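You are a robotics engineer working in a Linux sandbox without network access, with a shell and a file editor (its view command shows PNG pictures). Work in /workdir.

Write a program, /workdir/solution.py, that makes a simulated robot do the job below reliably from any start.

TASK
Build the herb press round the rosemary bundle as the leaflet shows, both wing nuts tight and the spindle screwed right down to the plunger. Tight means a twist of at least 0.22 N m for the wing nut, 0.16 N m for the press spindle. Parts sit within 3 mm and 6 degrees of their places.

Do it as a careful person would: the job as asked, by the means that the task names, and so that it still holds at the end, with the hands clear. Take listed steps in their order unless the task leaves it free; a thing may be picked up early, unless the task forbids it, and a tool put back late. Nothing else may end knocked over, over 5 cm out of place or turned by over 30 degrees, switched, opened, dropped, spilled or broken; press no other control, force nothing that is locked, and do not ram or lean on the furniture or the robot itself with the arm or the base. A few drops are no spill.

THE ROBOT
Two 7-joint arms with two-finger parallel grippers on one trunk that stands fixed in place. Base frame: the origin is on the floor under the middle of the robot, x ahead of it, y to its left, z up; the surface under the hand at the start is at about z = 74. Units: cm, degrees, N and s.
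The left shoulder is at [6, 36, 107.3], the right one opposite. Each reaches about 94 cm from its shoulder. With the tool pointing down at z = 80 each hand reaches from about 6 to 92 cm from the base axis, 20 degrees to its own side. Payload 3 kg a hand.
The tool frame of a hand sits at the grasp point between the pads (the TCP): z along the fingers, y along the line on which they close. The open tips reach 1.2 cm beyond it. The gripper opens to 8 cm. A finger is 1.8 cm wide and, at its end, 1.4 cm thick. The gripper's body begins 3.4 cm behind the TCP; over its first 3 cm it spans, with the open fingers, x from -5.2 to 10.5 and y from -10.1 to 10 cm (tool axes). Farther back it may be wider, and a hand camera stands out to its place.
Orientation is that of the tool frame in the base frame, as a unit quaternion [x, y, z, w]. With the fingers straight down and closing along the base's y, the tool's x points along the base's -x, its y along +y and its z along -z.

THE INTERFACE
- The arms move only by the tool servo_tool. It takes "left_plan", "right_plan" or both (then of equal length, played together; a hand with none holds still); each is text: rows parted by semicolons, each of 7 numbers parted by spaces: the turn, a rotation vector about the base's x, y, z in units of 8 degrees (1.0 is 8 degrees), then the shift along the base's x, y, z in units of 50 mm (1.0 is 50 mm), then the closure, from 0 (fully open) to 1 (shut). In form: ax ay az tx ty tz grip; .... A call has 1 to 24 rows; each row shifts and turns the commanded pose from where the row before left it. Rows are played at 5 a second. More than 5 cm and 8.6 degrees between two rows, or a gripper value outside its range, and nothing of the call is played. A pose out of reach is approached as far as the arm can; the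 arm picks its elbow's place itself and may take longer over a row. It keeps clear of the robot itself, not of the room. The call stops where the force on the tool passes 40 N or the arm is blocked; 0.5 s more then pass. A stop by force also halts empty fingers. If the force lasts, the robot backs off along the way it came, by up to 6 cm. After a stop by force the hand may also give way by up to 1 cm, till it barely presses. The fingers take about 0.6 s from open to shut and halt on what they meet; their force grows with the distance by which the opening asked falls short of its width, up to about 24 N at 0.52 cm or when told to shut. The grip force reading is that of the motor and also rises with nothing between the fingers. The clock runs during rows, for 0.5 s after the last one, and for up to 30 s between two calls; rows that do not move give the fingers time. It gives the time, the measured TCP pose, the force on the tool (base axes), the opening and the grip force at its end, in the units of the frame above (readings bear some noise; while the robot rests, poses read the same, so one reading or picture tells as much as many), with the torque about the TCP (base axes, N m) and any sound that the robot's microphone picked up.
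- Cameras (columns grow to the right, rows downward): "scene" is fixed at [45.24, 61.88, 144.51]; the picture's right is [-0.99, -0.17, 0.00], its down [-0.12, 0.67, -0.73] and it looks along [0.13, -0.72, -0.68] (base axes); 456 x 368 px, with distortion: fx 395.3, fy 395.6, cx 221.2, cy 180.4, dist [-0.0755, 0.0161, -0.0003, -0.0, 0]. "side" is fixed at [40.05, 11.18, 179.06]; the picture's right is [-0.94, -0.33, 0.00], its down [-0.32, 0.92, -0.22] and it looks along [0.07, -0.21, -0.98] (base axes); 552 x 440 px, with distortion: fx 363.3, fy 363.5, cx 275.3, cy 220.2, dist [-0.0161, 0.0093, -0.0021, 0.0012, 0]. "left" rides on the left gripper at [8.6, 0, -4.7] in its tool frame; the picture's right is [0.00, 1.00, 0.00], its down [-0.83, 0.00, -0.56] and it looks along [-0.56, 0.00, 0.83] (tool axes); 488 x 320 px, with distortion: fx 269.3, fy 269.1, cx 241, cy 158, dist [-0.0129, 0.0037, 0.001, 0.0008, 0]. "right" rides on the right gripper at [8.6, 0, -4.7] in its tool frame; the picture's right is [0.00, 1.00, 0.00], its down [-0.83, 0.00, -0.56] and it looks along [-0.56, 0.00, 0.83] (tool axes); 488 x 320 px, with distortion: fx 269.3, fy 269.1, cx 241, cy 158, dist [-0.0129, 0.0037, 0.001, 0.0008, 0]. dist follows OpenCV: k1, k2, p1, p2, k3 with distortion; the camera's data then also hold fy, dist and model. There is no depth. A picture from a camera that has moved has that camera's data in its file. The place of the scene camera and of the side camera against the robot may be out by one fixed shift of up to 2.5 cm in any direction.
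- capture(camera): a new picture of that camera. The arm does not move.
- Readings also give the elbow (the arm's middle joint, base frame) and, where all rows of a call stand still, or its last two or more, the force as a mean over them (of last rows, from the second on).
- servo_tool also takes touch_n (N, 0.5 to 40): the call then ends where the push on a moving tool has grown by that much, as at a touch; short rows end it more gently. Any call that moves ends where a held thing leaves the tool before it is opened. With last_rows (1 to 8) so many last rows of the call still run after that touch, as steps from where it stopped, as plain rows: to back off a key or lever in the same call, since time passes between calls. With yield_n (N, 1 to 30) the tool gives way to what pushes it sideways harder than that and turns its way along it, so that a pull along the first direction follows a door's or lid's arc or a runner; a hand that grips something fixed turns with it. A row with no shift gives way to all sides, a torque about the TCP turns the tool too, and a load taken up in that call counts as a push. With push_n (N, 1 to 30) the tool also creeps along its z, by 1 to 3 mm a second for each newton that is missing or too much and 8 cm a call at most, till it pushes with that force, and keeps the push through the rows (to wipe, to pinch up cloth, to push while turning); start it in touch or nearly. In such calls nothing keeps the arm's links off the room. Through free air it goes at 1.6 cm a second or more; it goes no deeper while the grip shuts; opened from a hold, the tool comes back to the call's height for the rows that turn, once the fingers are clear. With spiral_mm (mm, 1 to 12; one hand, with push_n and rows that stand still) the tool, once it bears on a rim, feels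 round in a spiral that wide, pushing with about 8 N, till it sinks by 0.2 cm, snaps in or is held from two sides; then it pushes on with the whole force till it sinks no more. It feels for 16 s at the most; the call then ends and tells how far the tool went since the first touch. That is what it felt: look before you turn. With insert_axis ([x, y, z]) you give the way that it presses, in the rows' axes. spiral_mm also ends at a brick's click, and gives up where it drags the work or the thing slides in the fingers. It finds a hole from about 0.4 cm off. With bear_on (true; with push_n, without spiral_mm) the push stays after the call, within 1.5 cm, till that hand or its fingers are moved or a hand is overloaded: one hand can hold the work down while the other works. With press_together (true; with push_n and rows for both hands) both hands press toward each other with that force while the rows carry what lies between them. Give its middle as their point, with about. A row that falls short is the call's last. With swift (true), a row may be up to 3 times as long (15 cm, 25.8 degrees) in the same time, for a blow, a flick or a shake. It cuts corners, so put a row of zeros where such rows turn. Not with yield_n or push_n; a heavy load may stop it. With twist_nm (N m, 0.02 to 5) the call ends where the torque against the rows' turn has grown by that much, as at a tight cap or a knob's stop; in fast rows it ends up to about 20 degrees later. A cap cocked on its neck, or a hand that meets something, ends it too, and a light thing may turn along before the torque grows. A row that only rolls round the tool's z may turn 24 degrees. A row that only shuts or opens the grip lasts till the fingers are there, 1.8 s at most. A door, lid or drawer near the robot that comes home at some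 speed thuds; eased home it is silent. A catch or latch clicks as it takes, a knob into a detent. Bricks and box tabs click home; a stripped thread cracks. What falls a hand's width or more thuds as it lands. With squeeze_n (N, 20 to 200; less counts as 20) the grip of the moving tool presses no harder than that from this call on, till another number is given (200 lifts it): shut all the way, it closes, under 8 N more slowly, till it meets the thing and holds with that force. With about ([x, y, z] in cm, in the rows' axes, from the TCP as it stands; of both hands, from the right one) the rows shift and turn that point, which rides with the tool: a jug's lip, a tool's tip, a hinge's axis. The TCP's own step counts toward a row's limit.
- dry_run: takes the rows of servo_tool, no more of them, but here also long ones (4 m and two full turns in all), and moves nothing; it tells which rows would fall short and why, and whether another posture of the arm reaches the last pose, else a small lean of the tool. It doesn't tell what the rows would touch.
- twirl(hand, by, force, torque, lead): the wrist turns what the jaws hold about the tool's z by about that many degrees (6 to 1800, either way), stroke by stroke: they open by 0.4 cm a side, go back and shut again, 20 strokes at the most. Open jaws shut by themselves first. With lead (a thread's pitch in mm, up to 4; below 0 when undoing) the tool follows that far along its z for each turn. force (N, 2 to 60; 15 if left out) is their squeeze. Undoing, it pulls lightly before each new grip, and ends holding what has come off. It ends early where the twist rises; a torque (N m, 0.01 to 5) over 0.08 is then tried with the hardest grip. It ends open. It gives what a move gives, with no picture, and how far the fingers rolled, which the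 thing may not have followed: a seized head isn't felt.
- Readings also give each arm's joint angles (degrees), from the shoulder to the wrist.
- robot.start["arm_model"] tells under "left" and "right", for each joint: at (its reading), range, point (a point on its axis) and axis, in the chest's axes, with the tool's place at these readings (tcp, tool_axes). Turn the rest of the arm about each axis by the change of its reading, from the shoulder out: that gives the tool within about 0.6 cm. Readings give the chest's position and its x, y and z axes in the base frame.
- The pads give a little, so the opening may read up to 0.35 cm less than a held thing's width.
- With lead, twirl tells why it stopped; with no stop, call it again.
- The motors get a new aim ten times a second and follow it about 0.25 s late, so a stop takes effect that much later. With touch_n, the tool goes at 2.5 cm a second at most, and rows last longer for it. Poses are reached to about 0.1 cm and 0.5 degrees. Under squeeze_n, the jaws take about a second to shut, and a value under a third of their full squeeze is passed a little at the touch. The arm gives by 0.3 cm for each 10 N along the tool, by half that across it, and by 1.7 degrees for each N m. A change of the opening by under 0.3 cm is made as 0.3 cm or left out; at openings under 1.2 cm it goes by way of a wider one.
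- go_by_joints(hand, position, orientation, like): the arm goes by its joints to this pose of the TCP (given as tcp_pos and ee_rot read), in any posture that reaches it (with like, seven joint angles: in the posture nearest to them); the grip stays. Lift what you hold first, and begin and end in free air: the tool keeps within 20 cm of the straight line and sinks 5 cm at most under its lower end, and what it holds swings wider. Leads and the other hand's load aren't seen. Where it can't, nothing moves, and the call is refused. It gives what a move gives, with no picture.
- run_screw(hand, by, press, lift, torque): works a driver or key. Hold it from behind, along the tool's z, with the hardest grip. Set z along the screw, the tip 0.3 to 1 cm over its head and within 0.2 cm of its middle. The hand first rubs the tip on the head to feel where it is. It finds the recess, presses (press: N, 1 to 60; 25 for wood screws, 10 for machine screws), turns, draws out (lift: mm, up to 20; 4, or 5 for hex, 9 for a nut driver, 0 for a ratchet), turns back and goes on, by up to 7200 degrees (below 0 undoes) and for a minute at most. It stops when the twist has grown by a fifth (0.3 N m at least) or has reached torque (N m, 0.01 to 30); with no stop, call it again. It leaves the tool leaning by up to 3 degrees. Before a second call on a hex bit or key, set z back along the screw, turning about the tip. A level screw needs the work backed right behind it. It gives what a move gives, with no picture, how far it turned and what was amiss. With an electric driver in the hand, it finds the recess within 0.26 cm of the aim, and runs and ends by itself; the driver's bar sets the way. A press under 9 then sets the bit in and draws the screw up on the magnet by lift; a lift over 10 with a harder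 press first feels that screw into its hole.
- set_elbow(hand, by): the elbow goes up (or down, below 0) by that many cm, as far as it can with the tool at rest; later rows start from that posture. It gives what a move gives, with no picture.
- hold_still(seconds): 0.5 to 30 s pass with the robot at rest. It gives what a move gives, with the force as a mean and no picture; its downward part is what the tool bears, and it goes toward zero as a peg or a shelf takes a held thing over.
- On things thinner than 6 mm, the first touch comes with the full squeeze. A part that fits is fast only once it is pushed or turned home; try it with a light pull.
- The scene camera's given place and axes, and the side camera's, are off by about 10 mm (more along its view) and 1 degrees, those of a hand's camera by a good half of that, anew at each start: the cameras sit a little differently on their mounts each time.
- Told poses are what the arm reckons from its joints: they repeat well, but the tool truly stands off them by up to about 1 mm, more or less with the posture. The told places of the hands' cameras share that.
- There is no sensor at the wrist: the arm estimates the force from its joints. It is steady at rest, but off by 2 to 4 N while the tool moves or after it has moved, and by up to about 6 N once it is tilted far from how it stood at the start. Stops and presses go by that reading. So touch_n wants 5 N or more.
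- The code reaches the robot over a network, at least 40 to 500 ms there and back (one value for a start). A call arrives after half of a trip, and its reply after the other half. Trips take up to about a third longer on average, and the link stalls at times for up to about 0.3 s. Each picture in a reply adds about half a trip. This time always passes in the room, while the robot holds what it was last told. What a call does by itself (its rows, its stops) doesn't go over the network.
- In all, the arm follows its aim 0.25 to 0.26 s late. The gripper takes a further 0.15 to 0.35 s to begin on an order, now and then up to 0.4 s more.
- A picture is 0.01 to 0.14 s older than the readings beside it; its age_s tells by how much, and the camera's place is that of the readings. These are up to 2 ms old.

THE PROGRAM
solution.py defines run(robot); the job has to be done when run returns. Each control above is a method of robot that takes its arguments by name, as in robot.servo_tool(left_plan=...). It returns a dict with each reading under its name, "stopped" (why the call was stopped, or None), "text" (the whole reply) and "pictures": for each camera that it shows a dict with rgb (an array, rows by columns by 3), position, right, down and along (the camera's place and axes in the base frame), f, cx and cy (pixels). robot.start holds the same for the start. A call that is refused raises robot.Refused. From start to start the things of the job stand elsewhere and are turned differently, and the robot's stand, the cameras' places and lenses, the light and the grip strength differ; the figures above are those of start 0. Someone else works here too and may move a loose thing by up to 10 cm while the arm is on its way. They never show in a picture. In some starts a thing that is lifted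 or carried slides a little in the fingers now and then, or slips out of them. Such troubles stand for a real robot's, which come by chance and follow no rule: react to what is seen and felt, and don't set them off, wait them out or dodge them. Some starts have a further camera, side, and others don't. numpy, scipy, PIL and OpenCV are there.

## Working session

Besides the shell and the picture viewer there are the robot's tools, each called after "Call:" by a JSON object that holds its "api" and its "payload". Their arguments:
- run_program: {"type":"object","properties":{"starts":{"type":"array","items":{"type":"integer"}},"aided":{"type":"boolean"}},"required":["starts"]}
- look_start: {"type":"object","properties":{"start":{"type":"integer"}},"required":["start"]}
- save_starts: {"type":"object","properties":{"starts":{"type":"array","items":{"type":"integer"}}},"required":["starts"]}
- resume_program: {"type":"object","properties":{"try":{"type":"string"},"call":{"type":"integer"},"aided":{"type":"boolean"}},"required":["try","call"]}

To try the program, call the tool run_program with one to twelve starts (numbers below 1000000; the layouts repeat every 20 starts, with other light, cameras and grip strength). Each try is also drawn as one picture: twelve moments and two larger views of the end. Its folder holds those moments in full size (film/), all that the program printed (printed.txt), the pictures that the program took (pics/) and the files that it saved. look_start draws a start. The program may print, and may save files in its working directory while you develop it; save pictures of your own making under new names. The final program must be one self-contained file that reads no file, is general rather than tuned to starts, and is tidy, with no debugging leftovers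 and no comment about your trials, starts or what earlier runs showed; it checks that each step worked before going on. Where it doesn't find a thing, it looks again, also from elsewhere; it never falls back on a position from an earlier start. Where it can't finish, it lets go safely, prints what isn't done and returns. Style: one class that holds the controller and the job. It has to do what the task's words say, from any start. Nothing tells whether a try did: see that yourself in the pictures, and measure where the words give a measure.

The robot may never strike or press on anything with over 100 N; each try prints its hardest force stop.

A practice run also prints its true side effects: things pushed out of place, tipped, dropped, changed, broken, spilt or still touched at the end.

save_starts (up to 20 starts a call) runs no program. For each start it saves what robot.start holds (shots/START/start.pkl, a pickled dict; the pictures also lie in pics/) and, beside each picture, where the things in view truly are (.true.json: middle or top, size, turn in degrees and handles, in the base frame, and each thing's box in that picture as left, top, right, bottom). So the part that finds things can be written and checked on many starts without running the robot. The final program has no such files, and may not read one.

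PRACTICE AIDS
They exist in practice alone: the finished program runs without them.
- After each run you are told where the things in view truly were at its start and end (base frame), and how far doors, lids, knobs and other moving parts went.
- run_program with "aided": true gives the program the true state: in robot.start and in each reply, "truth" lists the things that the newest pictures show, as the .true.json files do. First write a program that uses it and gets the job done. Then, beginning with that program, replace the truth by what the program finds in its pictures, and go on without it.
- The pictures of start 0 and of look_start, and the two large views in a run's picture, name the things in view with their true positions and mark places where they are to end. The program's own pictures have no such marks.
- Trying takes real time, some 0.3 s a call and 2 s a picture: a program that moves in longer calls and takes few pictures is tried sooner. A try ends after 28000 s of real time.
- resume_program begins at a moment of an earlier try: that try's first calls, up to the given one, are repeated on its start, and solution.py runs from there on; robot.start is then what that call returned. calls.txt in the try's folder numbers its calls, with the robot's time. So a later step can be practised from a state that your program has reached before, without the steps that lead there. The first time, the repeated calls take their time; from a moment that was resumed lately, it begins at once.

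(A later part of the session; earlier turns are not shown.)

```bash
cd /workdir; cat src/10_head.py src/20_shapes.py src/25_parts.py src/38_plan.py
```

```text
"""Builds the herb press round the rosemary bundle, in the order of its leaflet.

Lengths are in cm and angles in degrees. Poses are 4 x 4 matrices in the robot's base frame,
unless a name says that they are relative to the tool or to the press.
"""
from collections import Counter
from contextlib import suppress
from itertools import chain, combinations, product
from types import SimpleNamespace as Record

import cv2
import numpy as np
from scipy.optimize import least_squares
from scipy.spatial import cKDTree
from scipy.spatial.transform import Rotation

HANDS = ("left", "right")
X, Y, Z = np.eye(3)
inverse = np.linalg.inv


def changed(record, **changes):
    return Record(**{**vars(record), **changes})


def unit(v):
    v = np.asarray(v, float)
    return v / np.maximum(np.linalg.norm(v, axis=-1, keepdims=True), 1e-9)


def pose(at=(0, 0, 0), turn=(0, 0, 0)):
    """The pose at a point, turned by a rotation vector or a rotation matrix."""
    turn = np.asarray(turn, float)
    out = np.eye(4)
    out[:3, :3] = turn if turn.ndim == 2 else cv2.Rodrigues(np.radians(turn))[0]
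    out[:3, 3] = at
    return out


def frame(at, z, x):
    """The pose at a point with the given z axis and its x axis as near to x as can be."""
    z = unit(z)
    x = unit(x - z * np.dot(x, z))
    return pose(at, np.column_stack([x, np.cross(z, x), z]))


def apply(a, points):
    return np.asarray(points, float) @ a[:3, :3].T + a[:3, 3]


def shifted(a, by):
    return pose(a[:3, 3] + by, a[:3, :3])


def turned(a, turn, about):
    """The pose turned about a point by a rotation vector."""
    return pose(about, turn) @ pose(-np.asarray(about, float)) @ a


def turn_between(a, b):
    return Rotation.from_matrix(b[:3, :3] @ a[:3, :3].T).as_rotvec(degrees=True)


def heading(angle):
    angle = np.radians(angle)
    return np.stack([np.cos(angle), np.sin(angle), np.zeros_like(angle)], axis=-1)


def bearing(v):
    return np.degrees(np.arctan2(v[1], v[0]))


def angle_between(u, v):
    return np.degrees(np.arccos(np.clip(np.dot(unit(u), unit(v)), -1, 1)))


def wrap(angle, period=360.0):
    return (angle + period / 2) % period - period / 2


def hand_down(at, yaw=0.0):
    """The tool pointing down; at yaw 0 its camera is on the robot's side."""
    return frame(at, -Z, -heading(yaw))


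def leaning(tool):
    return angle_between(tool[:3, 2], -Z)


def swing_twist(tool):
    """Splits a tool's orientation into its lean from straight down and its yaw."""
    lean = unit(np.cross(-Z, tool[:3, 2])) * leaning(tool)
    return lean, bearing(-(pose(turn=-lean) @ tool)[:3, 0])


def loop_samples(corners, gap):
    """Evenly spread points along a closed polygon, with the direction of the polygon at each."""
    sides = np.roll(corners, -1, axis=0) - corners
    lengths = np.linalg.norm(sides, axis=1)
    ends = np.cumsum(lengths)
    count = max(int(ends[-1] / gap), 10)
    along = (np.arange(count) + 0.5) * ends[-1] / count
    k = np.searchsorted(ends, along)
    return corners[k] + sides[k] * (1 - (ends[k] - along) / lengths[k])[:, None], unit(sides[k])


def circle(radius, count=96, start=0.0):
    return radius * heading(start + np.arange(count) * 360.0 / count)[:, :2]


def rounded_box(half_x, half_y, radius):
    signs = np.repeat([[1, 1], [-1, 1], [-1, -1], [1, -1]], 6, axis=0)
    return circle(radius, 24, 7.5) + signs * [half_x - radius, half_y - radius]


def solid(colour, section, z0, z1, bore=0.0, place=None, gap=0.3):
    """A prism along z over a convex outline, or a cylinder where the section is a radius; it may be bored."""
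    place = np.eye(4) if place is None else place
    radius = section if np.isscalar(section) else 0.0
    outline = circle(radius) if radius else np.array(section, float)
    normals = unit((np.roll(outline, -1, axis=0) - outline) @ [[0, -1], [1, 0]])
    loops = [outline] + ([circle(bore)] if bore else [])
    edges = [loop_samples(np.column_stack([loop, np.full(len(loop), z)]), gap) for loop in loops for z in (z0, z1)]
    rim = loop_samples(np.column_stack([outline, np.zeros(len(outline))]), 2 * gap)[0]
    levels = np.linspace(z0, z1, 2 * int((z1 - z0) / gap / 2 + 1) + 1)[1::2]
    inner = rim.mean(axis=0) + bore * unit(rim)
    shares = np.linspace(0, 1, 2 * int(np.linalg.norm(rim - inner, axis=1).min() / gap / 2 + 1) + 1)[1::2]
    skin = [rim + Z * z for z in levels] + [inner + (rim - inner) * s + Z * z for s in shares for z in (z0, z1)]
    return Record(colour=colour, place=place, back=inverse(place), radius=radius, bore=bore, z0=z0, z1=z1, gap=gap,
                  outline=outline, normals=normals, offsets=(normals * outline).sum(axis=1), skin=apply(place, np.vstack(skin)),
                  points=apply(place, np.vstack([e[0] for e in edges])),
                  tangents=np.vstack([e[1] for e in edges]) @ place[:3, :3].T)


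def block(x0, x1, y0, y1, z0, z1):
    return solid("any", [(x0, y0), (x1, y0), (x1, y1), (x0, y1)], z0, z1, gap=1.0)


def cylinder_span(start, way, radius):
    a = np.maximum((way[:, :2] ** 2).sum(axis=1), 1e-12)
    b = (start[:, :2] * way[:, :2]).sum(axis=1)
    root = np.sqrt(np.maximum(b * b - a * ((start[:, :2] ** 2).sum(axis=1) - radius ** 2), 0))
    return (-b - root) / a, (-b + root) / a


def hidden(solids, points, eye, grow=-0.03):
    """Tells which points lie behind or inside the solids, seen from the eye."""
    out = np.zeros(len(points), bool)
    for s in solids:
        start = apply(s.back, points)
        way = apply(s.back, eye) - start
        way[np.abs(way) < 1e-9] = 1e-9
        low, high = (s.z0 - grow - start[:, 2]) / way[:, 2], (s.z1 + grow - start[:, 2]) / way[:, 2]
        enter, leave = np.maximum(np.minimum(low, high), 0), np.minimum(np.maximum(low, high), 1)
        if s.radius:
            near, far = cylinder_span(start, way, s.radius + grow)
        else:
            rate = way[:, :2] @ s.normals.T + 1e-12
            cross = (s.offsets + grow - start[:, :2] @ s.normals.T) / rate
            near, far = np.where(rate < 0, cross, -1).max(axis=1), np.where(rate > 0, cross, 2).min(axis=1)
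        enter, leave = np.maximum(enter, near), np.minimum(leave, far)
        inside = leave - enter
        if s.bore:
            near, far = cylinder_span(start, way, max(s.bore - grow, 0))
            inside -= np.maximum(np.minimum(leave, far) - np.maximum(enter, near), 0)
        out |= inside > 1e-4
    return out


def contour(solids, eye):
    """The edges and outlines of solids that the eye can see: points and their tangents."""
    points, tangents = [s.points for s in solids], [s.tangents for s in solids]
    for s in solids:
        if s.z1 - s.z0 > 2.5 * s.gap:
            levels = np.arange(s.z0 + s.gap / 2, s.z1, s.gap)
            facing = s.normals @ apply(s.back, eye)[:2] > s.offsets
            for foot in s.outline[facing != np.roll(facing, 1)]:
                points.append(apply(s.place, [*foot, 0] + np.outer(levels, Z)))
                tangents.append(np.tile(s.place[:3, 2], (len(levels), 1)))
    points, tangents = np.vstack(points), np.vstack(tangents)
    seen = ~hidden(solids, points, eye)
    return points[seen], tangents[seen]


def project(view, points):
    """Pixels and depths of points of the base frame."""
    local = (points - view.eye[:3, 3]) @ view.eye[:3, :3]
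    depth = local[..., 2]
    x, y = (np.clip(local[..., k] / np.maximum(depth, 1e-3), -1.6, 1.6) for k in (0, 1))
    k1, k2, p1, p2, k3 = view.dist
    r2 = x * x + y * y
    gain = 1 + r2 * (k1 + r2 * (k2 + r2 * k3))
    u = x * gain + 2 * p1 * x * y + p2 * (r2 + 2 * x * x)
    v = y * gain + 2 * p2 * x * y + p1 * (r2 + 2 * y * y)
    return np.stack([u, v], axis=-1) * view.focal + view.centre, depth


def sample(image, pixels):
    """The image's values at an array of pixels, which has two leading dimensions."""
    return cv2.remap(image, pixels.astype(np.float32), None, cv2.INTER_LINEAR, borderMode=cv2.BORDER_REPLICATE)


def wing(turn):
    outline = [(0.7, 0.12), (1.36, 0.39), (1.95, 1.35), (1.71, 2.18), (1.13, 2.1), (0.7, 1.0)]
    return solid("glinting", outline, -0.18, 0.18, place=pose(turn=Z * turn) @ pose(turn=X * 90), gap=0.15)


def knob(radius, z0, z1):
    outline = np.stack([circle(radius, 6, 30 + aside) for aside in (-4, 4)], axis=1).reshape(-1, 2)
    return solid("black", outline, z0, z1, gap=0.2)


def pair(colour, radius, z0, z1, gap):
    return [solid(colour, radius, z0, z1, place=pose(X * x), gap=gap) for x in (-ROD_SPREAD, ROD_SPREAD)]


TABLE = 74.0
BOARD = 0.8
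ROD_SPREAD = 7.8
SHAPES = {
    "base": [solid("teal", rounded_box(10, 6.4, 1.5), 0, 1.45, gap=0.5), solid("teal", 5.8, 1.45, 2.25, 5.17, gap=0.5),
             *pair("steel", 0.4, 1.45, 14.9, 0.4)],
    "pan": [solid("mirroring", 5.1, 0, 3.2, 4.8, gap=0.4), solid("steel", 4.8, 0, 0.4, gap=0.6), solid("steel", 0.4, 0.4, 1.4)],
    "disc": [solid("white", 3.0, 0, 2.1, 2.55), solid("white", 2.55, 0, 1.2, 0.43)],
    "tube": [solid("mirroring", 2.5, 0, 6, 2.23)],
    "bundle": [solid("green", 2.02, 0.5, 4.5), solid("green", 1.57, 0, 5)],
    "plunger": [solid("red", 2.12, 0, 0.78), solid("red", 0.88, 0.78, 3.4)],
    "sleeve": [solid("black", 0.93, 0, 11, 0.57)],
    "crossbar": [solid("brown", rounded_box(9.5, 1.6, 0.55), 0, 1.4, 0.6), solid("brass", 1.3, 1.4, 1.8, 0.72, gap=0.2),
                 *pair("black", 0.43, 1.35, 1.4, 0.2)],
    "nut": [solid("glinting", 0.84, 0, 1.2, 0.42, gap=0.15), wing(0), wing(180)],
    "spindle": [solid("glinting", 0.55, 0, 6.55, gap=0.2), knob(2.28, 6.55, 7.91), knob(1.98, 7.91, 8.2)],
    "left board": [solid("wood", rounded_box(13.5, 15.5, 0.05), 0, 0.8, gap=1.0)],
    "right board": [solid("wood", rounded_box(13.5, 15.5, 0.05), 0, 0.8, gap=1.0),
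                    solid("wood", rounded_box(1.8, 1.8, 0.05), 0.8, 4.3, 0.6, pose([8, 3, 0]), gap=0.8),
                    *[solid("wood", 0.35, 0.8, 3.0, place=pose([x, 7, 0]), gap=1.0) for x in (-9, -2)]],
}
COLOURS = {
    "teal": [(-0.39, -0.05, -0.7), (0.17, 0.17, 0.7)],
    "wood": [(0.2, 0.34, -0.4), (0.08, 0.13, 0.45)],
    "green": [(0.06, 0.33, -0.56), (0.07, 0.14, 0.5)],
    "red": [(0.9, 0.16, -0.9), (0.33, 0.3, 0.7)],
    "brown": [(0.3, 0.3, -1.15), (0.12, 0.2, 0.35)],
    "brass": [(0.23, 0.68, -0.74), (0.12, 0.18, 0.55)],
    "black": [(0.04, 0.05, -1.45), (0.14, 0.2, 0.5)],
    "steel": [(0.02, 0.04, -0.35), (0.1, 0.16, 0.8)],
    "white": [(0.0, 0.03, -0.1), (0.08, 0.13, 0.55)],
}




SIDE = {"left": 1, "right": -1}
SHOULDER = {hand: np.array([6, 36 * side, 107.3]) for hand, side in SIDE.items()}
REACH, ROLL = 71.5, 140
HAND_BOXES = np.array([[(-2.1, -10.2, -10.3), (2.1, 10.2, -3.4)], [(-5.2, -1.8, -8.3), (-2.1, 1.8, -4.5)],
                       [(2.1, -1.6, -10.3), (11, 1.6, -4.5)], [(-3, -6, -10.3), (3, 6, -7)],
                       [(-4.4, -4.4, -16), (4.4, 4.4, -10.3)], [(-3.6, -9, -16), (3.6, 9, -10.3)], [(-6, -6, -27), (6, 6, -16)]])
ARM_BOXES = np.array([[(-5, -4.6, -4.6), (12.5, 4.6, 4.6)], [(-4, -4, -28), (11, 4, -4.6)]])
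BOX_CORNERS = grid((0, 0, 0), (1, 1, 1), 1)


def wrist_roll(hand, tool):
    """About how far the last joint stands from the middle of its range, and the yaw that belongs to this reading."""
    lean, yaw = swing_twist(tool)
    azimuth = bearing(tool[:3, 3] - SHOULDER[hand])
    middle = azimuth - 45 * SIDE[hand] - 0.7 * lean @ heading(azimuth)
    return wrap(yaw - middle), middle + wrap(yaw - middle)


def outward(hand, tool):
    """The level line from the shoulder to the tool."""
    return (tool[:3, 3] - SHOULDER[hand]) * [1, 1, 0]


def wrist_pose(hand, tool):
    """About where the wrist is while the elbow is up, with z along the forearm and x to the side on which that bulges."""
    forearm, axis = unit(unit(outward(hand, tool)) - 0.7 * Z), tool[:3, 2]
    ahead = unit(forearm - axis * (forearm @ axis))
    return frame(tool[:3, 3] - 20.7 * axis - 8.8 * ahead, forearm, SIDE[hand] * np.cross(axis, ahead))


def stretch(hand, tool):
    return np.linalg.norm(wrist_pose(hand, tool)[:3, 3] - SHOULDER[hand])


def leg(hand, start, goal, step=4.5, turn=8.0, count=1):
    """The poses from a start to a goal, in even steps, that keep the wrist's roll within its range."""
    ends = np.array([[*tool[:3, 3], *swing_twist(tool)[0], wrist_roll(hand, tool)[1]] for tool in (start, goal)])
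    change = ends[1] - ends[0]
    count = max(count, np.linalg.norm(change[:3]) / step, (np.linalg.norm(change[3:6]) + abs(change[6])) / turn)
    return [pose(v[:3], v[3:6]) @ hand_down((0, 0, 0), v[6]) for v in np.linspace(*ends, int(np.ceil(count)) + 1)[1:]]


def route(hand, stops, *steps):
    return [tool for start, goal in zip(stops, stops[1:]) for tool in leg(hand, start, goal, *steps)]


def plan_text(poses, closure):
    """The rows that lead from each pose to the next."""
    rows = [[*turn_between(a, b) / 8, *(b[:3, 3] - a[:3, 3]) / 5, closure] for a, b in zip(poses, poses[1:])]
    return ";".join(" ".join(f"{value:.5f}" for value in row) for row in rows)


def camera_pose(eye, target, right=None):
    """The tool's pose with its camera at a point and looking at another."""
    along = unit(np.subtract(target, eye))
    return frame(eye, along, np.cross(Z, along) if right is None else right) @ inverse(CAMERA)


def way_out(tool):
    """The direction in which fingers slide off what they held: upward, or backward if the tool lies flat."""
    across = tool[:3, 1]
    return unit(Z - across * across[2]) if tool[2, 2] < -0.5 else unit(0.1 * Z - tool[:3, 2])


def gaps(boxes, at, scene):
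    """How near boxes at a pose come to each thing of a scene, and last to the ground."""
    corners = apply(at, (boxes[:, :1] + BOX_CORNERS * (boxes[:, 1:] - boxes[:, :1])).reshape(-1, 3))
    near = ((scene.points > corners.min(axis=0) - 3) & (scene.points < corners.max(axis=0) + 3)).all(axis=1)
    beyond = np.abs(apply(inverse(at), scene.points[near])[:, None] - boxes.mean(axis=1)) - (boxes[:, 1] - boxes[:, 0]) / 2
    out = np.full(scene.owners[-1] + 1, 3.0)
    np.minimum.at(out, scene.owners[near], np.linalg.norm(np.maximum(beyond, 0), axis=2).min(axis=1))
    return np.append(out, (corners[:, 2] - ground(corners, scene.floors)).min())


def pose_cost(hand, tool, opening, scene):
    """How awkward a pose is for a hand, and the way out of it; infinite where it is out of reach or touches."""
    ends, line = (tool, shifted(tool, 7 * way_out(tool))), outward(hand, tool)
    roll, reach = wrist_roll(hand, tool)[0], max(stretch(hand, end) for end in ends)
    forward = swing_twist(tool)[0] @ np.cross(unit(line), Z)
    if abs(roll) > ROLL or reach > REACH or tool[2, 2] > 0.1 or forward > max(np.linalg.norm(line) - 35, 25):
        return np.inf
    arm = min(gaps(ARM_BOXES, wrist_pose(hand, end), scene).min() for end in ends)
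    if arm < 1:
        return np.inf
    cost = 0.5 * (roll / ROLL) ** 4 + np.interp(reach, (66, 68, 70, REACH), (0, 0.1, 0.4, 4)) + max(forward - 15, 0) / 15 + 3 - arm
    cost += 10 * sum(np.linalg.norm((snag - tool)[:3, 3]) < 10 and angle_between(snag[:3, 2], tool[:3, 2]) < 15
                     for snag in scene.snags)
    for boxes, least, ample in ((HAND_BOXES, 0.4, 2.5), (finger_boxes(opening), 0.02, 0.9)):
        gap = gaps(boxes, tool, scene)
        if gap.min() > least:
            shifts = [out * way_out(tool) + up * Z for out, up in ((1.2, 0), (2.5, 0), (5, 0), (7, 2.5), (7, 7), (7, 11))]
            gap = np.min([gap] + [gaps(boxes, shifted(tool, shift), scene) for shift in shifts], axis=0)
        if gap.min() <= least:
            return np.inf
        cost += (ample * np.maximum(1 - gap[:-1] / ample, 0) ** 2 + 4 * np.maximum(least + 0.33 - gap[:-1], 0)).sum()
    return cost


def grips(at, opening, widths, leans, yaws=range(0, 360, 15), cost=0.0, nudge=np.eye(4), low=False, rough=False):
    """Ways to take a part: the tool at a point of it, leaning about the line of closing, at any of the yaws about its axis.

    A low grip is made with the fingertips at the ground; after a rough one the part has to be put down and taken anew.
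    """
    return [Record(tool=pose(at, Y * lean) @ hand_down((0, 0, 0)) @ nudge, opening=opening, widths=widths, yaws=yaws,
                   lean=lean, cost=cost + abs(lean) / 50, low=low, rough=rough) for lean in leans]


def flips(part):
    """The turns that leave a part as it is: a lying one with two like ends may be raised by either."""
    alike = part.kind in ("tube", "bundle", "sleeve") and part.pose[2, 2] < 0.7
    return [turned(np.eye(4), X * angle, part.middle) for angle in BOTH_WAYS[:1 + alike]]


def grip_frame(part):
    """The part's pose; if it lies, it is rolled about its axis till its y axis is level."""
    axis = part.pose[:3, 2]
    return part.pose if axis[2] > 0.7 else frame(part.pose[:3, 3], axis, Z)


def grip_pose(part, grip, yaw, floors):
    """The tool's pose for a grip; for a low grip the fingertips are brought down to what the part lies on."""
    tool = grip_frame(part) @ pose(turn=Z * yaw) @ grip.tool
    if grip.low:
        tips = apply(tool, [(x, y * (grip.opening / 2 + 1.42), 1.2) for x in (-0.9, 0.9) for y in (-1, 1)])
        lowest, level = apply(part.pose, part.cloud)[:, 2].min(), ground(tips, floors)
        level = level if lowest < TABLE + 2 else lowest + 0.1
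        tool = shifted(tool, Z * min(0.03 - (tips[:, 2] - level).min(), 1.1))
    return tool


BOTH_WAYS = (0, 180)
SLIGHT = (0, 12, -12, 24, -24)
STEEP = (40, -40, 55, -55, 70, -70, 90, -90)
RAISING_GRIPS = {"nut": grips((0, 0, 1.4), 5.6, (1.3, 4.2), (70,), (0,), low=True)[0],
                 "sleeve": grips((0, 0, 8), 4.6, (1.5, 2.1), (90,), (0,), low=True)[0],
                 "spindle": grips((0, 0, 4.6), 3.6, (0.7, 1.25), (75,), (0,), nudge=pose(-Z * 0.5))[0]}
GRIPS = {
    "base": [grip for flip in BOTH_WAYS for grip in
             grips((0, 5.5, 2.87), 2.0, (0.4, 1.0), SLIGHT, [*range(-30, 31, 15), *range(150, 211, 15)], nudge=pose(turn=Z * flip))],
    "pan": [grip for flip in BOTH_WAYS for grip in grips((0, 4.95, 2.2), 2.6, (0.12, 0.8), SLIGHT, nudge=pose(turn=Z * flip))],
    "disc": grips((0, 0, 2.2), 7.8, (5.5, 6.2), SLIGHT[:3]) + grips((0, 0, 2.6), 7.8, (5.5, 6.2), SLIGHT[1:], cost=0.3),
    "tube": grips((0, 0, 4.6), 7.6, (4.5, 5.2), SLIGHT + STEEP),
    "bundle": grips((0, 0, 3.9), 6.8, (3.5, 4.3), SLIGHT + STEEP),
    "plunger": grips((0, 0, 2.6), 4.8, (1.4, 2.0), SLIGHT) + grips((0, 0, 2.7), 4.0, (1.4, 2.0), STEEP),
    "sleeve": grips((0, 0, 9.2), 4.6, (1.5, 2.1), SLIGHT)
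    + [grip for height in (8, 9.5, 6.5) for opening in (4.6, 3.0) for grip in
       grips((0, 0, height), opening, (1.5, 2.1), (70, -70, 90, -90), (0, 180, 30, -30, 150, 210),
             abs(height - 8) / 3 + (4.6 - opening) / 3, low=True)],
    "crossbar": grips((0, 0, 1.4), 6.0, (2.9, 3.4), SLIGHT[:3], BOTH_WAYS)
    + grips((0, 0, 1.8), 4.4, (2.9, 3.4), SLIGHT[:3], BOTH_WAYS, cost=1)
    + [grip for roll in (15, -15, 30, -30) for grip in
       grips((0, 0, 1.0), 5.0, (1.2, 3.8), SLIGHT[:3], BOTH_WAYS, 2 + abs(roll) / 30, pose(turn=X * roll), low=True, rough=True)],
    "nut": grips((0, 0, 1.55), 4.0, (1.3, 1.85), (0,), BOTH_WAYS)
    + grips((0, 0, 1.3), 5.0, (0.2, 4.2), SLIGHT, range(0, 360, 30), 2.5, low=True, rough=True)
    + [RAISING_GRIPS["nut"]] + grips((0, 0, 1.4), 5.6, (1.3, 4.2), (90, -90, 106, -106, 123, -123), BOTH_WAYS, low=True)
    + [grip for skew in (0, -20, 20, -45, 45, -70, 70, -90, 90) for aside in (0, -0.5, 0.5) for grip in
       grips((0, 0, 1.2), 5.2 - abs(skew) / 75, (0.2, 4.2), (90, -90, 123, -123), BOTH_WAYS, 2 + (skew / 25) ** 2 + abs(aside),
             pose(X * aside, Z * skew), low=True, rough=True)],
    "spindle": grips((0, 0, 7.6), 6.6, (3.7, 4.7), (0,), range(0, 360, 60))
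    + [grip for height in (4.6, 3.6, 2.6) for opening in (3.6, 2.2) for back in (0, 0.5) for side in (1, -1) for grip in
       grips((0, 0, height), opening, (0.7, 1.25), (75 * side, 90 * side), (90 - 90 * side,),
             (4.6 - height) / 4 + (3.6 - opening) / 5 + back, pose(-Z * back), rough=side < 0)]
    + grips((0, 0, 7.4), 6.0, (3.7, 4.7), (90, -90, 75, -75), BOTH_WAYS, 2, pose(-Z * 0.3), rough=True)
    + [grip for skew in (-90, 90) for grip in
       grips((0, 0, 7.4), 3.0, (1.2, 2.0), (90, -90), BOTH_WAYS, 2, pose(-Z * 1.9, Z * skew), rough=True)]
    + grips((0, 0, 1.0), 2.4, (0.7, 1.25), (75, -75), BOTH_WAYS, 3, low=True, rough=True),
}


def place(mate, at, entry=0.0, drop=0.0, opening=None, yaws=range(0, 360, 15), snug=True, stance=np.eye(4), thread=None):
    """A place on another part. The first touch may come `entry` above it, and the part is let go `drop` above it."""
    return Record(mate=mate, offset=pose(at), entry=entry, drop=drop, opening=opening, yaws=yaws, snug=snug, stance=stance,
                  thread=thread)


def goal_pose(target, yaw=0.0, above=0.0):
    return target.mate.pose @ target.offset @ pose(Z * above, Z * yaw) @ target.stance


NUT_THREAD = Record(pitch=0.14, depth=0.8, flats=180, opening=5.2, torque=0.22)
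SPINDLE_THREAD = Record(pitch=0.5, depth=2.5, flats=60, opening=5.8, torque=0.16)
ORDER = ("pan", "disc", "tube", "bundle", "plunger", "sleeve", "sleeve", "crossbar", "nut", "nut", "spindle")
TAPS = 0.15 * np.array([0 * X, X, -X, Y, -Y])
PARKED = {hand: hand_down([45, 48 * side, 104]) for hand, side in SIDE.items()}
WORK_AREA = ((38, -62), (92, 58))
SURVEY = [((44, 26, 112), (64, 28), None), ((58, 50, 108), (66, 28), None), ((72, 44, 113), (74, 36), -Y),
          ((76, 22, 113), (74, 16), -Y), ((66, 22, 104), (68, -2), None), ((44, 16, 108), (64, 0), None),
          ((56, 8, 108), (70, 30), None)]
SURVEY_ORDER = {"left": (0, 1, 2, 3, 4, 5, 6), "right": (6, 5, 4, 1, 2, 3, 0)}
```

```bash
cd /workdir; cat src/30_vision.py src/35_search.py
```

```text
CAMERA = frame([8.6, 0, -4.7], [-0.5625, 0, 0.8268], Y)


def finger_boxes(width):
    """The two fingers at an opening, as low and high corners of boxes in the tool's frame."""
    links = [(0.9, 0, 1.42, -0.7, 1.2), (1.0, 0.2, 2.0, -2.0, -0.7), (1.1, 0.3, 2.65, -3.4, -2.0)]
    return np.sort([[(-half, side * (width / 2 + inner), z0), (half, side * (width / 2 + outer), z1)]
                    for half, inner, outer, z0, z1 in links for side in (-1, 1)], axis=1)


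def pad_edges():
    """The tip and side edges of the open pads, in the tool's frame: points and tangents."""
    tips = [(0.9, side * y, 0.984) for side in (-1, 1) for y in np.linspace(4.2, 4.75, 6)]
    sides = [(0.9, side * 4.947, z) for side in (-1, 1) for z in np.linspace(-0.4, 0.8, 7)]
    return np.array(tips + sides), np.array([Y] * len(tips) + [Z] * len(sides))


def make_view(picture, hand, width):
    """A hand camera's picture, with the pose of the tool that took it."""
    axes = np.column_stack([picture["right"], picture["down"], picture["along"]])
    told = pose(picture["position"], Rotation.from_matrix(axes).as_matrix())
    image = cv2.GaussianBlur(picture["rgb"].astype(np.float32), (0, 0), 0.7)
    return Record(hand=hand, tool=told @ inverse(CAMERA), eye=told, width=width, image=image,
                  fingers=[block(*box.T.ravel()) for box in finger_boxes(width)],
                  focal=np.array([picture["f"], picture.get("fy", picture["f"])]),
                  centre=np.array([picture["cx"], picture["cy"]]), dist=np.array(picture.get("dist", np.zeros(5)), float))


def rays(view, pixels):
    """The directions of pixels in the camera's frame."""
    matrix = np.array([[view.focal[0], 0, view.centre[0]], [0, view.focal[1], view.centre[1]], [0, 0, 1]])
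    flat = cv2.undistortPoints(np.asarray(pixels, float)[:, None], matrix, view.dist)[:, 0]
    return unit(np.column_stack([flat, np.ones(len(flat))]))


def features(view):
    """Rays and descriptors of the distinct spots in a picture, without those on the fingers."""
    grey = cv2.normalize(view.image.mean(axis=2), None, 0, 255, cv2.NORM_MINMAX).astype(np.uint8)
    spots, codes = cv2.SIFT_create(700, contrastThreshold=0.015, enable_precise_upscale=True).detectAndCompute(grey, None)
    if len(spots) < 2:
        return Record(rays=np.zeros((0, 3)), codes=np.zeros((0, 128)), sizes=np.zeros(0))
    ways = rays(view, [spot.pt for spot in spots])
    free = ~hidden(view.fingers, apply(CAMERA, 30 * ways), CAMERA[:3, 3], grow=1.0)
    return Record(rays=ways[free], codes=np.sqrt(codes / codes.sum(axis=1, keepdims=True))[free],
                  sizes=np.array([spot.size for spot in spots])[free])


def skew_error(a, b, baseline):
    """By how many pixels two rays from the ends of a baseline miss each other."""
    across_a, across_b = np.cross(baseline, a), np.cross(baseline, b)
    return 270 * (across_a * b).sum(axis=-1) / np.sqrt((across_a ** 2).sum(axis=-1) + (across_b ** 2).sum(axis=-1) + 1e-9)


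def ray_depths(a, b, gap):
    """How far along two rays, whose starts lie a gap apart, they come nearest."""
    cosine, along_a, along_b = (a * b).sum(axis=-1), (a * gap).sum(axis=-1), (b * gap).sum(axis=-1)
    sine2 = np.maximum(1 - cosine ** 2, 1e-9)
    return (along_a - cosine * along_b) / sine2, (cosine * along_a - along_b) / sine2


def pair_features(views, found, mount, band, ratio):
    """The spots that two views share: the views' numbers, the rays and the spot's size."""
    pairs = []
    for i, j in combinations(range(len(views)), 2):
        one, other = views[i].tool @ mount, views[j].tool @ mount
        gap = other[:3, 3] - one[:3, 3]
        if np.linalg.norm(gap) < 5 or min(len(found[i].rays), len(found[j].rays)) < 2:
            continue
        unlike = np.sqrt(np.maximum(2 - 2 * found[i].codes @ found[j].codes.T, 0))
        p, q = np.nonzero(unlike < 0.62)
        a, b = found[i].rays[p] @ one[:3, :3].T, found[j].rays[q] @ other[:3, :3].T
        possible = (np.abs(skew_error(a, b, unit(gap))) < band) & (np.min(ray_depths(a, b, gap), axis=0) > 10)
        table = np.full(unlike.shape, 0.62)
        table[p[possible], q[possible]] = unlike[p[possible], q[possible]]
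        best, second = np.partition(table, 1, axis=1)[:, :2].T
        partner = table.argmin(axis=1)
        for k in np.nonzero((best < ratio * second) & (table.argmin(axis=0)[partner] == np.arange(len(best))))[0]:
            pairs.append((i, j, found[i].rays[k], found[j].rays[partner[k]], max(found[i].sizes[k], found[j].sizes[partner[k]])))
    return [np.array(column) for column in zip(*pairs)]


def calibrate(views):
    """Finds how a camera sits on its hand, and the points in space that its views share."""
    found = [features(view) for view in views]
    tools = np.array([view.tool for view in views])
    change = np.zeros(6)

    def lines(trial):
        eyes = tools @ CAMERA @ pose(trial[:3], trial[3:])
        return (np.einsum("nij,nj->ni", eyes[first, :3, :3], a), np.einsum("nij,nj->ni", eyes[second, :3, :3], b),
                eyes[first, :3, 3], eyes[second, :3, 3] - eyes[first, :3, 3])

    def misses(trial):
        u, v, _, gap = lines(trial)
        return np.concatenate([skew_error(u, v, unit(gap)) / np.sqrt(1 + (sizes / 5) ** 2), 0.5 * trial])

    for band, ratio, scales in ((14, 0.72, (3, 1)), (2.5, 0.85, (1, 0.4))):
        pairs = pair_features(views, found, CAMERA @ pose(change[:3], change[3:]), band, ratio)
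        if not pairs:
            return CAMERA, np.zeros((0, 3))
        first, second, a, b, sizes = pairs
        for scale in scales:
            change = least_squares(misses, change, loss="cauchy", f_scale=scale, max_nfev=20).x
    u, v, start, gap = lines(change)
    sharp = (np.abs(misses(change)[:-6]) < 0.7) & ((u * v).sum(axis=1) < 0.985)
    return CAMERA @ pose(change[:3], change[3:]), (start + u * ray_depths(u, v, gap)[0][:, None])[sharp]


def make_part(kind, at, solids=None):
    """A part at a pose. Its views are those that show it there; its mate is the part that it is mounted on."""
    solids = solids or SHAPES[kind]
    points = np.vstack([s.points for s in solids])
    middle = (points.min(axis=0) + points.max(axis=0)) / 2
    standing = solids[1:] if kind in FLOORS else solids
    return Record(kind=kind, solids=solids, pose=at, middle=middle, radius=np.linalg.norm(points - middle, axis=1).max(),
                  cloud=np.vstack([points] + [s.skin for s in standing]), score=0.0, views=[], mate=None,
                  boxes=np.array([[s.points.min(axis=0), s.points.max(axis=0)] for s in solids]))


def joined(parts):
    """Several parts as one, in the frame of the first."""
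    solids = []
    for part in parts:
        at = inverse(parts[0].pose) @ part.pose
        solids += [changed(s, place=at @ s.place, back=inverse(at @ s.place), skin=apply(at, s.skin), points=apply(at, s.points),
                           tangents=s.tangents @ at[:3, :3].T) for s in part.solids]
    return make_part(parts[0].kind, parts[0].pose, solids)


def centre(part):
    return apply(part.pose, part.middle)


def in_sight(view, points, others=()):
    """Tells which points of the base frame the picture shows, with the fingers and other parts in the way."""
    eye = view.eye[:3, 3]
    pixels, depth = project(view, points)
    seen = (depth > 3) & (pixels > 3).all(axis=1) & (pixels < np.array(view.image.shape[1::-1]) - 4).all(axis=1)
    if not seen.any():
        return seen
    back = inverse(view.tool)
    seen[seen] = ~hidden(view.fingers, apply(back, points[seen]), apply(back, eye), grow=0.15)
    for other in others:
        gap, way = centre(other) - eye, points - eye
        share = np.clip(way @ gap / (way ** 2).sum(axis=1), 0, 1)
        near = seen & (np.linalg.norm(way * share[:, None] - gap, axis=1) < other.radius)
        if near.any():
            back = inverse(other.pose)
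            seen[near] = ~hidden(other.solids, apply(back, points[near]), apply(back, eye), grow=-0.03)
    return seen


def visible_edges(view, part, others):
    """The part's edge points that a view shows, and their tangents, in the part's frame."""
    points, tangents = contour(part.solids, apply(inverse(part.pose), view.eye[:3, 3]))
    world = apply(part.pose, points)
    broadside = np.abs((unit(world - view.eye[:3, 3]) * (tangents @ part.pose[:3, :3].T)).sum(axis=1)) < 0.92
    seen = broadside & in_sight(view, world, [other for other in others if other is not part])
    return points[seen], tangents[seen]


def match_edges(view, at, points, tangents, reach):
    """Looks across each edge point of a part at a pose for the picture's edge within some pixels, more from near by."""
    world = apply(at, points)
    pixels, depth = project(view, world)
    zoom = np.clip(24 / depth.mean(), 1, 2.2)
    reach = reach * zoom
    along = unit(project(view, world + 0.02 * tangents @ at[:3, :3].T)[0] - pixels)
    across = along @ [[0, 1], [-1, 0]]
    steps = np.arange(-int(4 * reach) - 4, int(4 * reach) + 5) / 2
    line = pixels[:, None] + across[:, None] * steps[:, None]
    before, middle, after = (sample(view.image, line + along[:, None] * k) for k in (-1.2, 0, 1.2))
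    profile = (before + middle + after) / 3
    slope = np.linalg.norm(profile[:, 2:] - profile[:, :-2], axis=2)
    drift = np.linalg.norm(after - before, axis=2)[:, 2:-2] / 2.4
    strength = np.maximum(slope[:, 1:-1] - drift, 0) / (profile[:, 2:-2].mean(axis=2) + 25)
    peaks = (slope[:, 1:-1] >= slope[:, :-2]) & (slope[:, 1:-1] > slope[:, 2:])
    merit = peaks * np.sqrt(strength) * np.exp(-0.5 * (steps[2:-2] / reach) ** 2)
    row, k = np.arange(len(points)), merit.argmax(axis=1)
    low, top, high = slope[row, k], slope[row, k + 1], slope[row, k + 2]
    offset = steps[k + 2] + 0.25 * np.clip((low - high) / np.minimum(low - 2 * top + high, -1e-9), -2, 2)
    weight = peaks[row, k] * strength[row, k] ** 2 / (strength[row, k] ** 2 + 0.04 ** 2)
    pull = np.stack([((project(view, world + 0.01 * axis)[0] - pixels) * across).sum(axis=1) / 0.01 for axis in np.eye(3)], axis=1)
    return Record(world=world, pixels=pixels, offset=offset, pull=pull, weight=weight,
                  trust=weight / (1 + (offset / (0.6 * reach)) ** 2) / (0.7 * reach) ** 2,
                  met=weight * np.exp(-0.5 * (offset / (0.9 * zoom)) ** 2))


def levers(match, axes):
    """How a shift and a turn in the given axes move each matched point across its edge."""
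    pull = match.pull @ axes[:3, :3]
    return np.hstack([pull, np.radians(np.cross(apply(inverse(axes), match.world), pull))])


def fit_pose(part, views, slack, others=(), axes=None, reaches=(4, 3, 2, 1.5, 1, 1)):
    """Moves a part onto its edges in the views, held by a slack in each of six ways; returns the share of edges met."""
    axes = pose(centre(part)) if axes is None else axes
    stiffness, moved, matches = 1 / np.square(slack), np.zeros(6), []
    for count, reach in enumerate(reaches):
        if count % 3 == 0:
            edges = [(view, *visible_edges(view, part, others)) for view in views]
        matches = [match_edges(view, part.pose, points, tangents, reach) for view, points, tangents in edges if len(points)]
        system, force = np.diag(stiffness), -stiffness * moved
        for match in matches:
            rows = levers(match, axes)
            system += rows.T @ (rows * match.trust[:, None])
            force += rows.T @ (match.trust * match.offset)
        step = np.linalg.solve(system, force)
        moved += step
        part.pose = axes @ pose(step[:3], step[3:]) @ inverse(axes) @ part.pose
    met = np.concatenate([np.zeros(0)] + [match.met for match in matches])
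    return met.sum() / max(len(met), 25)


def fit_mounts(parts, views, mounts, reaches=(2.5, 2, 1.5, 1.5, 1, 1, 1)):
    """Adjusts the cameras' mounts together with the parts' poses until all views agree."""
    size = 6 * (len(parts) + len(HANDS))
    stiffness = 1 / np.square(np.concatenate([[1, 1, 1, 10, 10, 10]] * len(parts) + [[0.3] * 6] * len(HANDS)))
    edges = [(view, k, *visible_edges(view, part, parts)) for view in views for k, part in enumerate(parts)]
    for reach in reaches:
        system, force = np.diag(stiffness), np.zeros(size)
        for view, k, points, tangents in edges:
            if len(points):
                match = match_edges(view, parts[k].pose, points, tangents, reach)
                rows = np.hstack([levers(match, pose(centre(parts[k]))), -levers(match, view.eye)])
                cells = np.concatenate([6 * k + np.arange(6), 6 * (len(parts) + HANDS.index(view.hand)) + np.arange(6)])
                system[np.ix_(cells, cells)] += rows.T @ (rows * match.trust[:, None])
                force[cells] += rows.T @ (match.trust * match.offset)
        for view in views:
            if view.width > 7.9:
                match = match_edges(view, view.tool, *pad_edges(), reach)
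                rows, weights = -levers(match, view.eye), 4 * match.trust
                cells = 6 * (len(parts) + HANDS.index(view.hand)) + np.arange(6)
                system[np.ix_(cells, cells)] += rows.T @ (rows * weights[:, None])
                force[cells] += rows.T @ (weights * match.offset)
        steps = np.linalg.solve(system, force).reshape(-1, 6)
        for part, step in zip(parts, steps):
            part.pose = shifted(turned(part.pose, step[3:], centre(part)), step[:3])
        for hand, step in zip(HANDS, steps[len(parts):]):
            mounts[hand] = mounts[hand] @ pose(step[:3], step[3:])
        for view in views:
            view.eye = view.tool @ mounts[view.hand]


def table_white(views):
    """The colour in which a camera shows the bare table."""
    grid = np.array([(x, y, TABLE) for x in np.arange(45, 92, 2.0) for y in np.arange(-56, 57, 2.0)])
    colours = np.vstack([sample(view.image, project(view, grid[None])[0])[0][in_sight(view, grid)] for view in views])
    return np.median(colours[colours[:, 2] >= np.percentile(colours[:, 2], 65)], axis=0)


def tints(colours, white):
    """Redness, yellowness and brightness against the table's white, all as logarithms."""
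    red, green, blue = np.moveaxis(np.log(np.maximum(colours, 0) / white + 0.06), -1, 0)
    return np.stack([red - green, green - blue, (red + green + blue) / 3], axis=-1)




def describe(view, white):
    """Adds to a view its maps: of what the fingers leave free, of the edges' directions and of the likeness to each colour."""
    height, width = view.image.shape[:2]
    pixels = np.mgrid[:width:4, :height:4].T
    ways = apply(CAMERA, 30 * rays(view, pixels.reshape(-1, 2)))
    free = ~hidden(view.fingers, ways, CAMERA[:3, 3], grow=0.3).reshape(pixels.shape[:2])
    view.free = np.pad(np.kron(free, np.ones((4, 4)))[2:height - 2, 2:width - 2], 2).astype(np.float32)
    dx, dy = (cv2.Sobel(view.image, -1, *order, scale=0.125) / (view.image + 25) for order in ((1, 0), (0, 1)))
    xx, yy, xy = (dx * dx).sum(axis=2), (dy * dy).sum(axis=2), (dx * dy).sum(axis=2)
    field = np.dstack([xx - yy, 2 * xy, xx + yy]) * (view.free / (xx + yy + 0.04 ** 2))[..., None]
    view.fields = [cv2.GaussianBlur(field[..., :2], (0, 0), blur)[::2, ::2].copy() for blur in (2.5, 7)]
    shades, wide = tints(view.image, white), cv2.GaussianBlur(field, (0, 0), 4)
    likeness = {name: np.exp(-0.5 * (((shades - np.float32(mean)) / np.float32(spread)) ** 2).sum(axis=2))
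                for name, (mean, spread) in COLOURS.items()}
    busy = np.clip((wide[..., 2] - np.hypot(wide[..., 0], wide[..., 1])) / 0.15, 0, 1)
    background = tints(cv2.resize(cv2.medianBlur(np.uint8(view.image[::2, ::2]), 21), (width, height)), white)
    distinct = np.clip(np.linalg.norm((shades - background) / (0.09, 0.14, 0.22), axis=2) - 0.25, 0, 1)
    likeness["glinting"] = np.sqrt(busy * distinct) * (0.3 + 0.7 * likeness["steel"])
    likeness["mirroring"] = np.maximum(likeness["steel"], 0.25 + 0.35 * busy)
    view.likeness = {name: np.uint8(255 * like + 0.5) for name, like in likeness.items()}


def without(view, parts):
    """A copy of a view in whose maps the known parts are blanked out, but for the flat ones that others may lie on."""
    free = np.ones(view.image.shape[:2], np.float32)
    for part in parts:
        for s in part.solids[2 if part.kind == "base" else 1 if part.kind in FLOORS else 0:]:
            pixels, depth = project(view, apply(part.pose, s.points))
            if depth.min() > 3:
                cv2.fillConvexPoly(free, cv2.convexHull(pixels.round().astype(np.int32)), 0)
    return changed(view, free=view.free * cv2.erode(free, np.ones((5, 5))))


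def thinned(count, most):
    return np.unique((np.arange(most) * 0.618034 % 1 * count).astype(int))[:count]


def look_scores(part, turn, spots, views, coarse=False):
    """How well the part, so turned and with its middle at each of the spots, meets the pictures' edges and colours."""
    edges, colours = np.zeros((2, len(spots), 2))
    skins = [(s.colour, s.skin[thinned(len(s.skin), 1 + 30 // len(part.solids))]) for s in part.solids]
    tiles = np.unique(np.floor((spots[:, :2] - spots[:, :2].min(axis=0)) / 14) @ [100, 1], return_inverse=True)[1]
    for tile in range(tiles.max() + 1):
        chosen = np.nonzero(tiles == tile)[0]
        middle = spots[chosen].mean(axis=0)
        at, shifts = pose(middle - turn @ part.middle, turn), (spots[chosen] - middle)[:, None]
        for view in views:
            pixel, depth = project(view, middle)
            margin = view.focal[0] * (part.radius + np.abs(shifts).max()) / max(depth, 1)
            if not 3 < depth < 62 or (np.abs(pixel - view.centre) > view.centre + margin).any():
                continue
            points, tangents = contour(part.solids, apply(inverse(at), view.eye[:3, 3]))
            if not len(points):
                continue
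            some = thinned(len(points), 64)
            world = apply(at, points[some])
            du, dv = unit(project(view, world + 0.02 * tangents[some] @ turn.T)[0] - project(view, world)[0]).T
            pixels = project(view, world + shifts)[0]
            field, free = sample(view.fields[1 if coarse or depth < 14 else 0], pixels / 2), sample(view.free, pixels)
            met = field[..., 0] * (dv * dv - du * du) - field[..., 1] * 2 * du * dv
            edges[chosen] += np.mean([free * met, free], axis=2).T
            for colour, skin in skins:
                pixels = project(view, apply(at, skin) + shifts)[0]
                free = sample(view.free, pixels)
                colours[chosen] += np.mean([free * sample(view.likeness[colour], pixels) / 255, free], axis=2).T / len(skins)
    least = min(0.6 * len(views), 1.2 + 0.25 * len(views)) or 1
    return edges[:, 0] / np.maximum(edges[:, 1], least), colours[:, 0] / np.maximum(colours[:, 1], least)


def ground(places, floors):
    """The height of the table, or of a flat thing on it, at each place."""
    height = np.full(places.shape[:-1], TABLE)
    for floor in floors:
        plate, local = floor.solids[0], (places[..., :2] - floor.pose[:2, 3]) @ floor.pose[:2, :2]
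        height[(np.abs(local) < plate.outline.max(axis=0)).all(axis=-1)] = TABLE + plate.z1
    return height


def resting(part, turn, places, floors):
    """Where the middle of a part, so turned, comes to rest at each place."""
    points = (part.cloud - part.middle) @ turn.T
    points = points[points[:, 2] < points[:, 2].min() + 1.7]
    points = np.vstack([points[thinned(len(points), 80)], points[points[:, 2].argmin()]])
    return np.column_stack([places, (ground(places[:, None] + points[:, :2], floors) - points[:, 2]).max(axis=1)])


def grid(low, high, step):
    """Points that fill a box of any dimension."""
    return np.mgrid[tuple(slice(a, b + 1e-6, step) for a, b in zip(low, high))].reshape(len(low), -1).T


def overlap(part, others):
    """The share of a part that lies within the ground or within other things that are known to be there."""
    points = apply(part.pose, part.cloud[thinned(len(part.cloud), 150)])
    near = [other for other in others
            if other.score > LIKELY and np.linalg.norm(centre(other) - centre(part)) < other.radius + part.radius]
    inside = points[:, 2] < ground(points, [other for other in near if other.kind in FLOORS]) - 0.4
    for other in near:
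        own = apply(inverse(other.pose), points)
        inside |= hidden(other.solids[other.kind in FLOORS:], own, own + 0.01 * Z, grow=-0.2)
    return inside.mean()


def rate(part, views, slack, others, **how):
    """Fits a part to the views and gives it a score, near 1 where its edges and colours are all there and it has room."""
    share = fit_pose(part, views, slack, others, **how)
    colour = look_scores(part, part.pose[:3, :3], centre(part)[None], views)[1][0]
    part.score = share / FULL_SHARE * min(1, colour / 0.3) * np.clip(1.2 - 4 * overlap(part, others), 0, 1)
    return part.score


def best_fit(part, choices, views, others, slack=(1, 1, 0.4, 10, 10, 10), count=4, **how):
    """A copy of the part at the best of many poses, given as pairs of an orientation and spots for its middle."""
    options = []
    for turn, spots in choices:
        edges, colours = look_scores(part, turn, spots, views)
        merit = edges * (colours + 0.2)
        options.append((merit.max(), pose(spots[merit.argmax()] - turn @ part.middle, turn)))
    trials = [changed(part, pose=at) for _, at in sorted(options, key=lambda option: -option[0])[:count]]
    for keep in (1 + count // 5, 1):
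        trials = sorted(trials, key=lambda trial: -rate(trial, views, slack, others, **how))[:keep]
    return trials[0]


def search(kind, views, area, others, tries=8):
    """The likeliest poses of a kind of part that rests within an area, as parts with a score, the best first."""
    part, stances, found = make_part(kind, np.eye(4)), STANCES[kind], []
    floors = [other for other in others if other.kind in FLOORS and kind not in FLOORS]
    blanked = [without(view, others) for view in views]
    large = part.radius > 8
    places = grid(*area, 1.5 if large else 0.8)
    rough = np.zeros(len(places))
    for turn in stances.rough:
        edges, colours = look_scores(part, turn, resting(part, turn, places, floors), blanked, large)
        rough = np.maximum(rough, (np.maximum(edges, 0) + stances.lenience) * colours)
    while not found or (len(found) < tries and rough.max() > 0 and found[-1].score <= SURE):
        place = places[rough.argmax()]
        rough[np.linalg.norm(places - place, axis=1) < 2.5] = 0
        near = grid(place - 2.4, place + 2.4, 0.6) if part.radius > 4 else grid(place - 1.2, place + 1.2, 0.4)
        nearest = np.argsort([np.linalg.norm(view.eye[:3, 3] - [*place, TABLE]) for view in views])
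        seeing = [k for k in nearest if in_sight(views[k], np.array([[*place, TABLE + 2]]))[0]][:6]
        choices = [(turn, resting(part, turn, near, floors)) for turn in stances.all]
        found.append(best_fit(part, choices, [blanked[k] for k in seeing], others))
        found[-1].views = [views[k] for k in seeing]
    return sorted(found, key=lambda trial: -trial.score)


def right_way_round(board, views):
    """The pose of a board, turned by half a turn if its stand is seen better that way."""
    poses = [board.pose @ pose(turn=Z * flip) for flip in (0, 180)]
    return max(poses, key=lambda at: fit_pose(make_part("stand", at, board.solids[1:2]), views, (0.2, 0.2, 0.1, 1, 1, 2)))


def slid(part, view, slides):
    """A copy of a held part, moved down the pads by the one of the slides that the picture shows best."""
    down, trials = -unit(Z - view.tool[:3, 1] * view.tool[2, 1]), []
    for by in slides:
        trial = changed(part, pose=shifted(part.pose, down * by))
        trial.score = fit_pose(trial, [view], (0.05, 0.05, 0.12, 0.2, 0.3, 1.5), (), view.tool, (2, 1.5, 1)) / FULL_SHARE
        points, tangents = visible_edges(view, trial, ())
        if len(points):
            match = match_edges(view, trial.pose, points, tangents, 1)
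            across = np.abs(unit(match.pull) @ down)
            trials.append((trial, (match.met - 0.3) @ across, across.sum(), 0.04 * by if by > 0 else -0.15 * by))
    most = max([5] + [count for _, _, count, _ in trials])
    return max(trials, key=lambda t: 0.5 * t[0].score + t[1] / most - t[3], default=[changed(part, score=0)])[0]


def swung(part, view, anyhow):
    """A copy of a held part at the best of the poses to which it may have swung, or tumbled anyhow, between the pads."""
    tool, held = view.tool, inverse(view.tool) @ part.pose
    swings = [pose(turn=[0, y, z]) for y in range(-48, 49, 8) for z in ((0, -20, 20, -40, 40) if anyhow else (0,))]
    rolls = [pose(turn=Z * roll) for roll in (range(0, 180, 20) if anyhow else (0,))]
    slides = grid((-1.5, 0, -0.9), (1.5, 0, 1.5), 0.3) @ tool[:3, :3].T
    poses = [tool @ swing @ held @ roll for swing in swings for roll in rolls]
    return best_fit(part, [(at[:3, :3], apply(at, part.middle) + slides) for at in poses], [view], (), LOOSE[anyhow], 6, axes=tool)


def find_leaflet(cloud, behind):
    """The leaflet, a card that stands like a tent behind some x, from the points seen in space."""
    cloud = cloud[(cloud[:, 2] > TABLE + 2) & (cloud[:, 0] > behind)]
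    cloud = cloud[thinned(len(cloud), 600)]
    votes = [(0, 0.0, behind + 8, [-60, 60])]
    for yaw in range(-30, 31):
        depth = cloud @ heading(yaw) - (cloud[:, 2] - TABLE) * LEAFLET.slope
        close = np.abs(depth - depth[:, None]) < 0.5
        if len(cloud) and close.sum(axis=1).max() > 8:
            k = close.sum(axis=1).argmax()
            low, high = np.percentile(cloud[close[k]] @ heading(yaw + 90), [4, 96])
            votes.append((close[k].sum(), yaw, depth[k], [min(low, high - LEAFLET.width), max(high, low + LEAFLET.width)]))
    _, yaw, depth, (low, high) = max(votes)
    section = LEAFLET.height * np.array([(0, 0), (2 * LEAFLET.slope, 0), (LEAFLET.slope, 1)])
    card = solid("white", section, -high, -low, place=pose(turn=X * 90), gap=1.0)
    return changed(make_part("leaflet", pose(TABLE * Z + (depth - 0.7) * heading(yaw), Z * yaw), [card]), score=1.0)


def spun(step, span=360, tilts=(0,), rolls=(0,)):
    """Orientations: rolled about the part's own axis, tilted about its x axis and then turned about the upright."""
    return [(pose(turn=Z * yaw) @ pose(turn=X * tilt) @ pose(turn=Z * roll))[:3, :3]
            for yaw in np.arange(0, span, step) for tilt in tilts for roll in rolls]


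def round_stances(*fallen, span=360):
    upright = [np.eye(3)]
    return Record(rough=upright + spun(span / 6, span, fallen), lenience=0.05,
                  all=upright + spun(45, tilts=[14]) + spun(12, span, fallen))


FULL_SHARE = 0.7
SURE, FAIR, LIKELY, MISSING = 0.8, 0.66, 0.45, 0.33
LOOSE = {False: (0.25, 0.05, 0.25, 1.5, 6, 1.5), True: (0.3, 0.15, 0.3, 10, 10, 10)}
FLOORS = ("left board", "right board", "base")
LEAFLET = Record(width=42, height=26.5, slope=0.364)
STANCES = {
    "left board": Record(rough=spun(8, 180), all=spun(3, 180), lenience=0.02),
    "right board": Record(rough=spun(8, 180), all=spun(3, 360), lenience=0.02),
    "base": Record(rough=spun(20, 180), all=spun(6, 180), lenience=0.1),
    "pan": round_stances(),
    "disc": round_stances(),
    "tube": round_stances(90, span=180),
    "bundle": round_stances(90, span=180),
    "plunger": round_stances(116),
    "sleeve": round_stances(90, span=180),
    "crossbar": Record(rough=spun(15, 180), all=spun(6, 180, tilts=[-90, -20, 0, 20, 90]), lenience=0.1),
    "nut": Record(rough=spun(90, tilts=[90]), lenience=0.3,
                  all=spun(20, 180) + spun(20, tilts=[90], rolls=[-54, -18, 0, 18, 54]) + spun(20, tilts=[123])),
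    "spindle": Record(rough=spun(30, tilts=[75]), all=spun(15, 60) + spun(12, tilts=[70, 79], rolls=[-20, 0, 20]), lenience=0.1),
}
```

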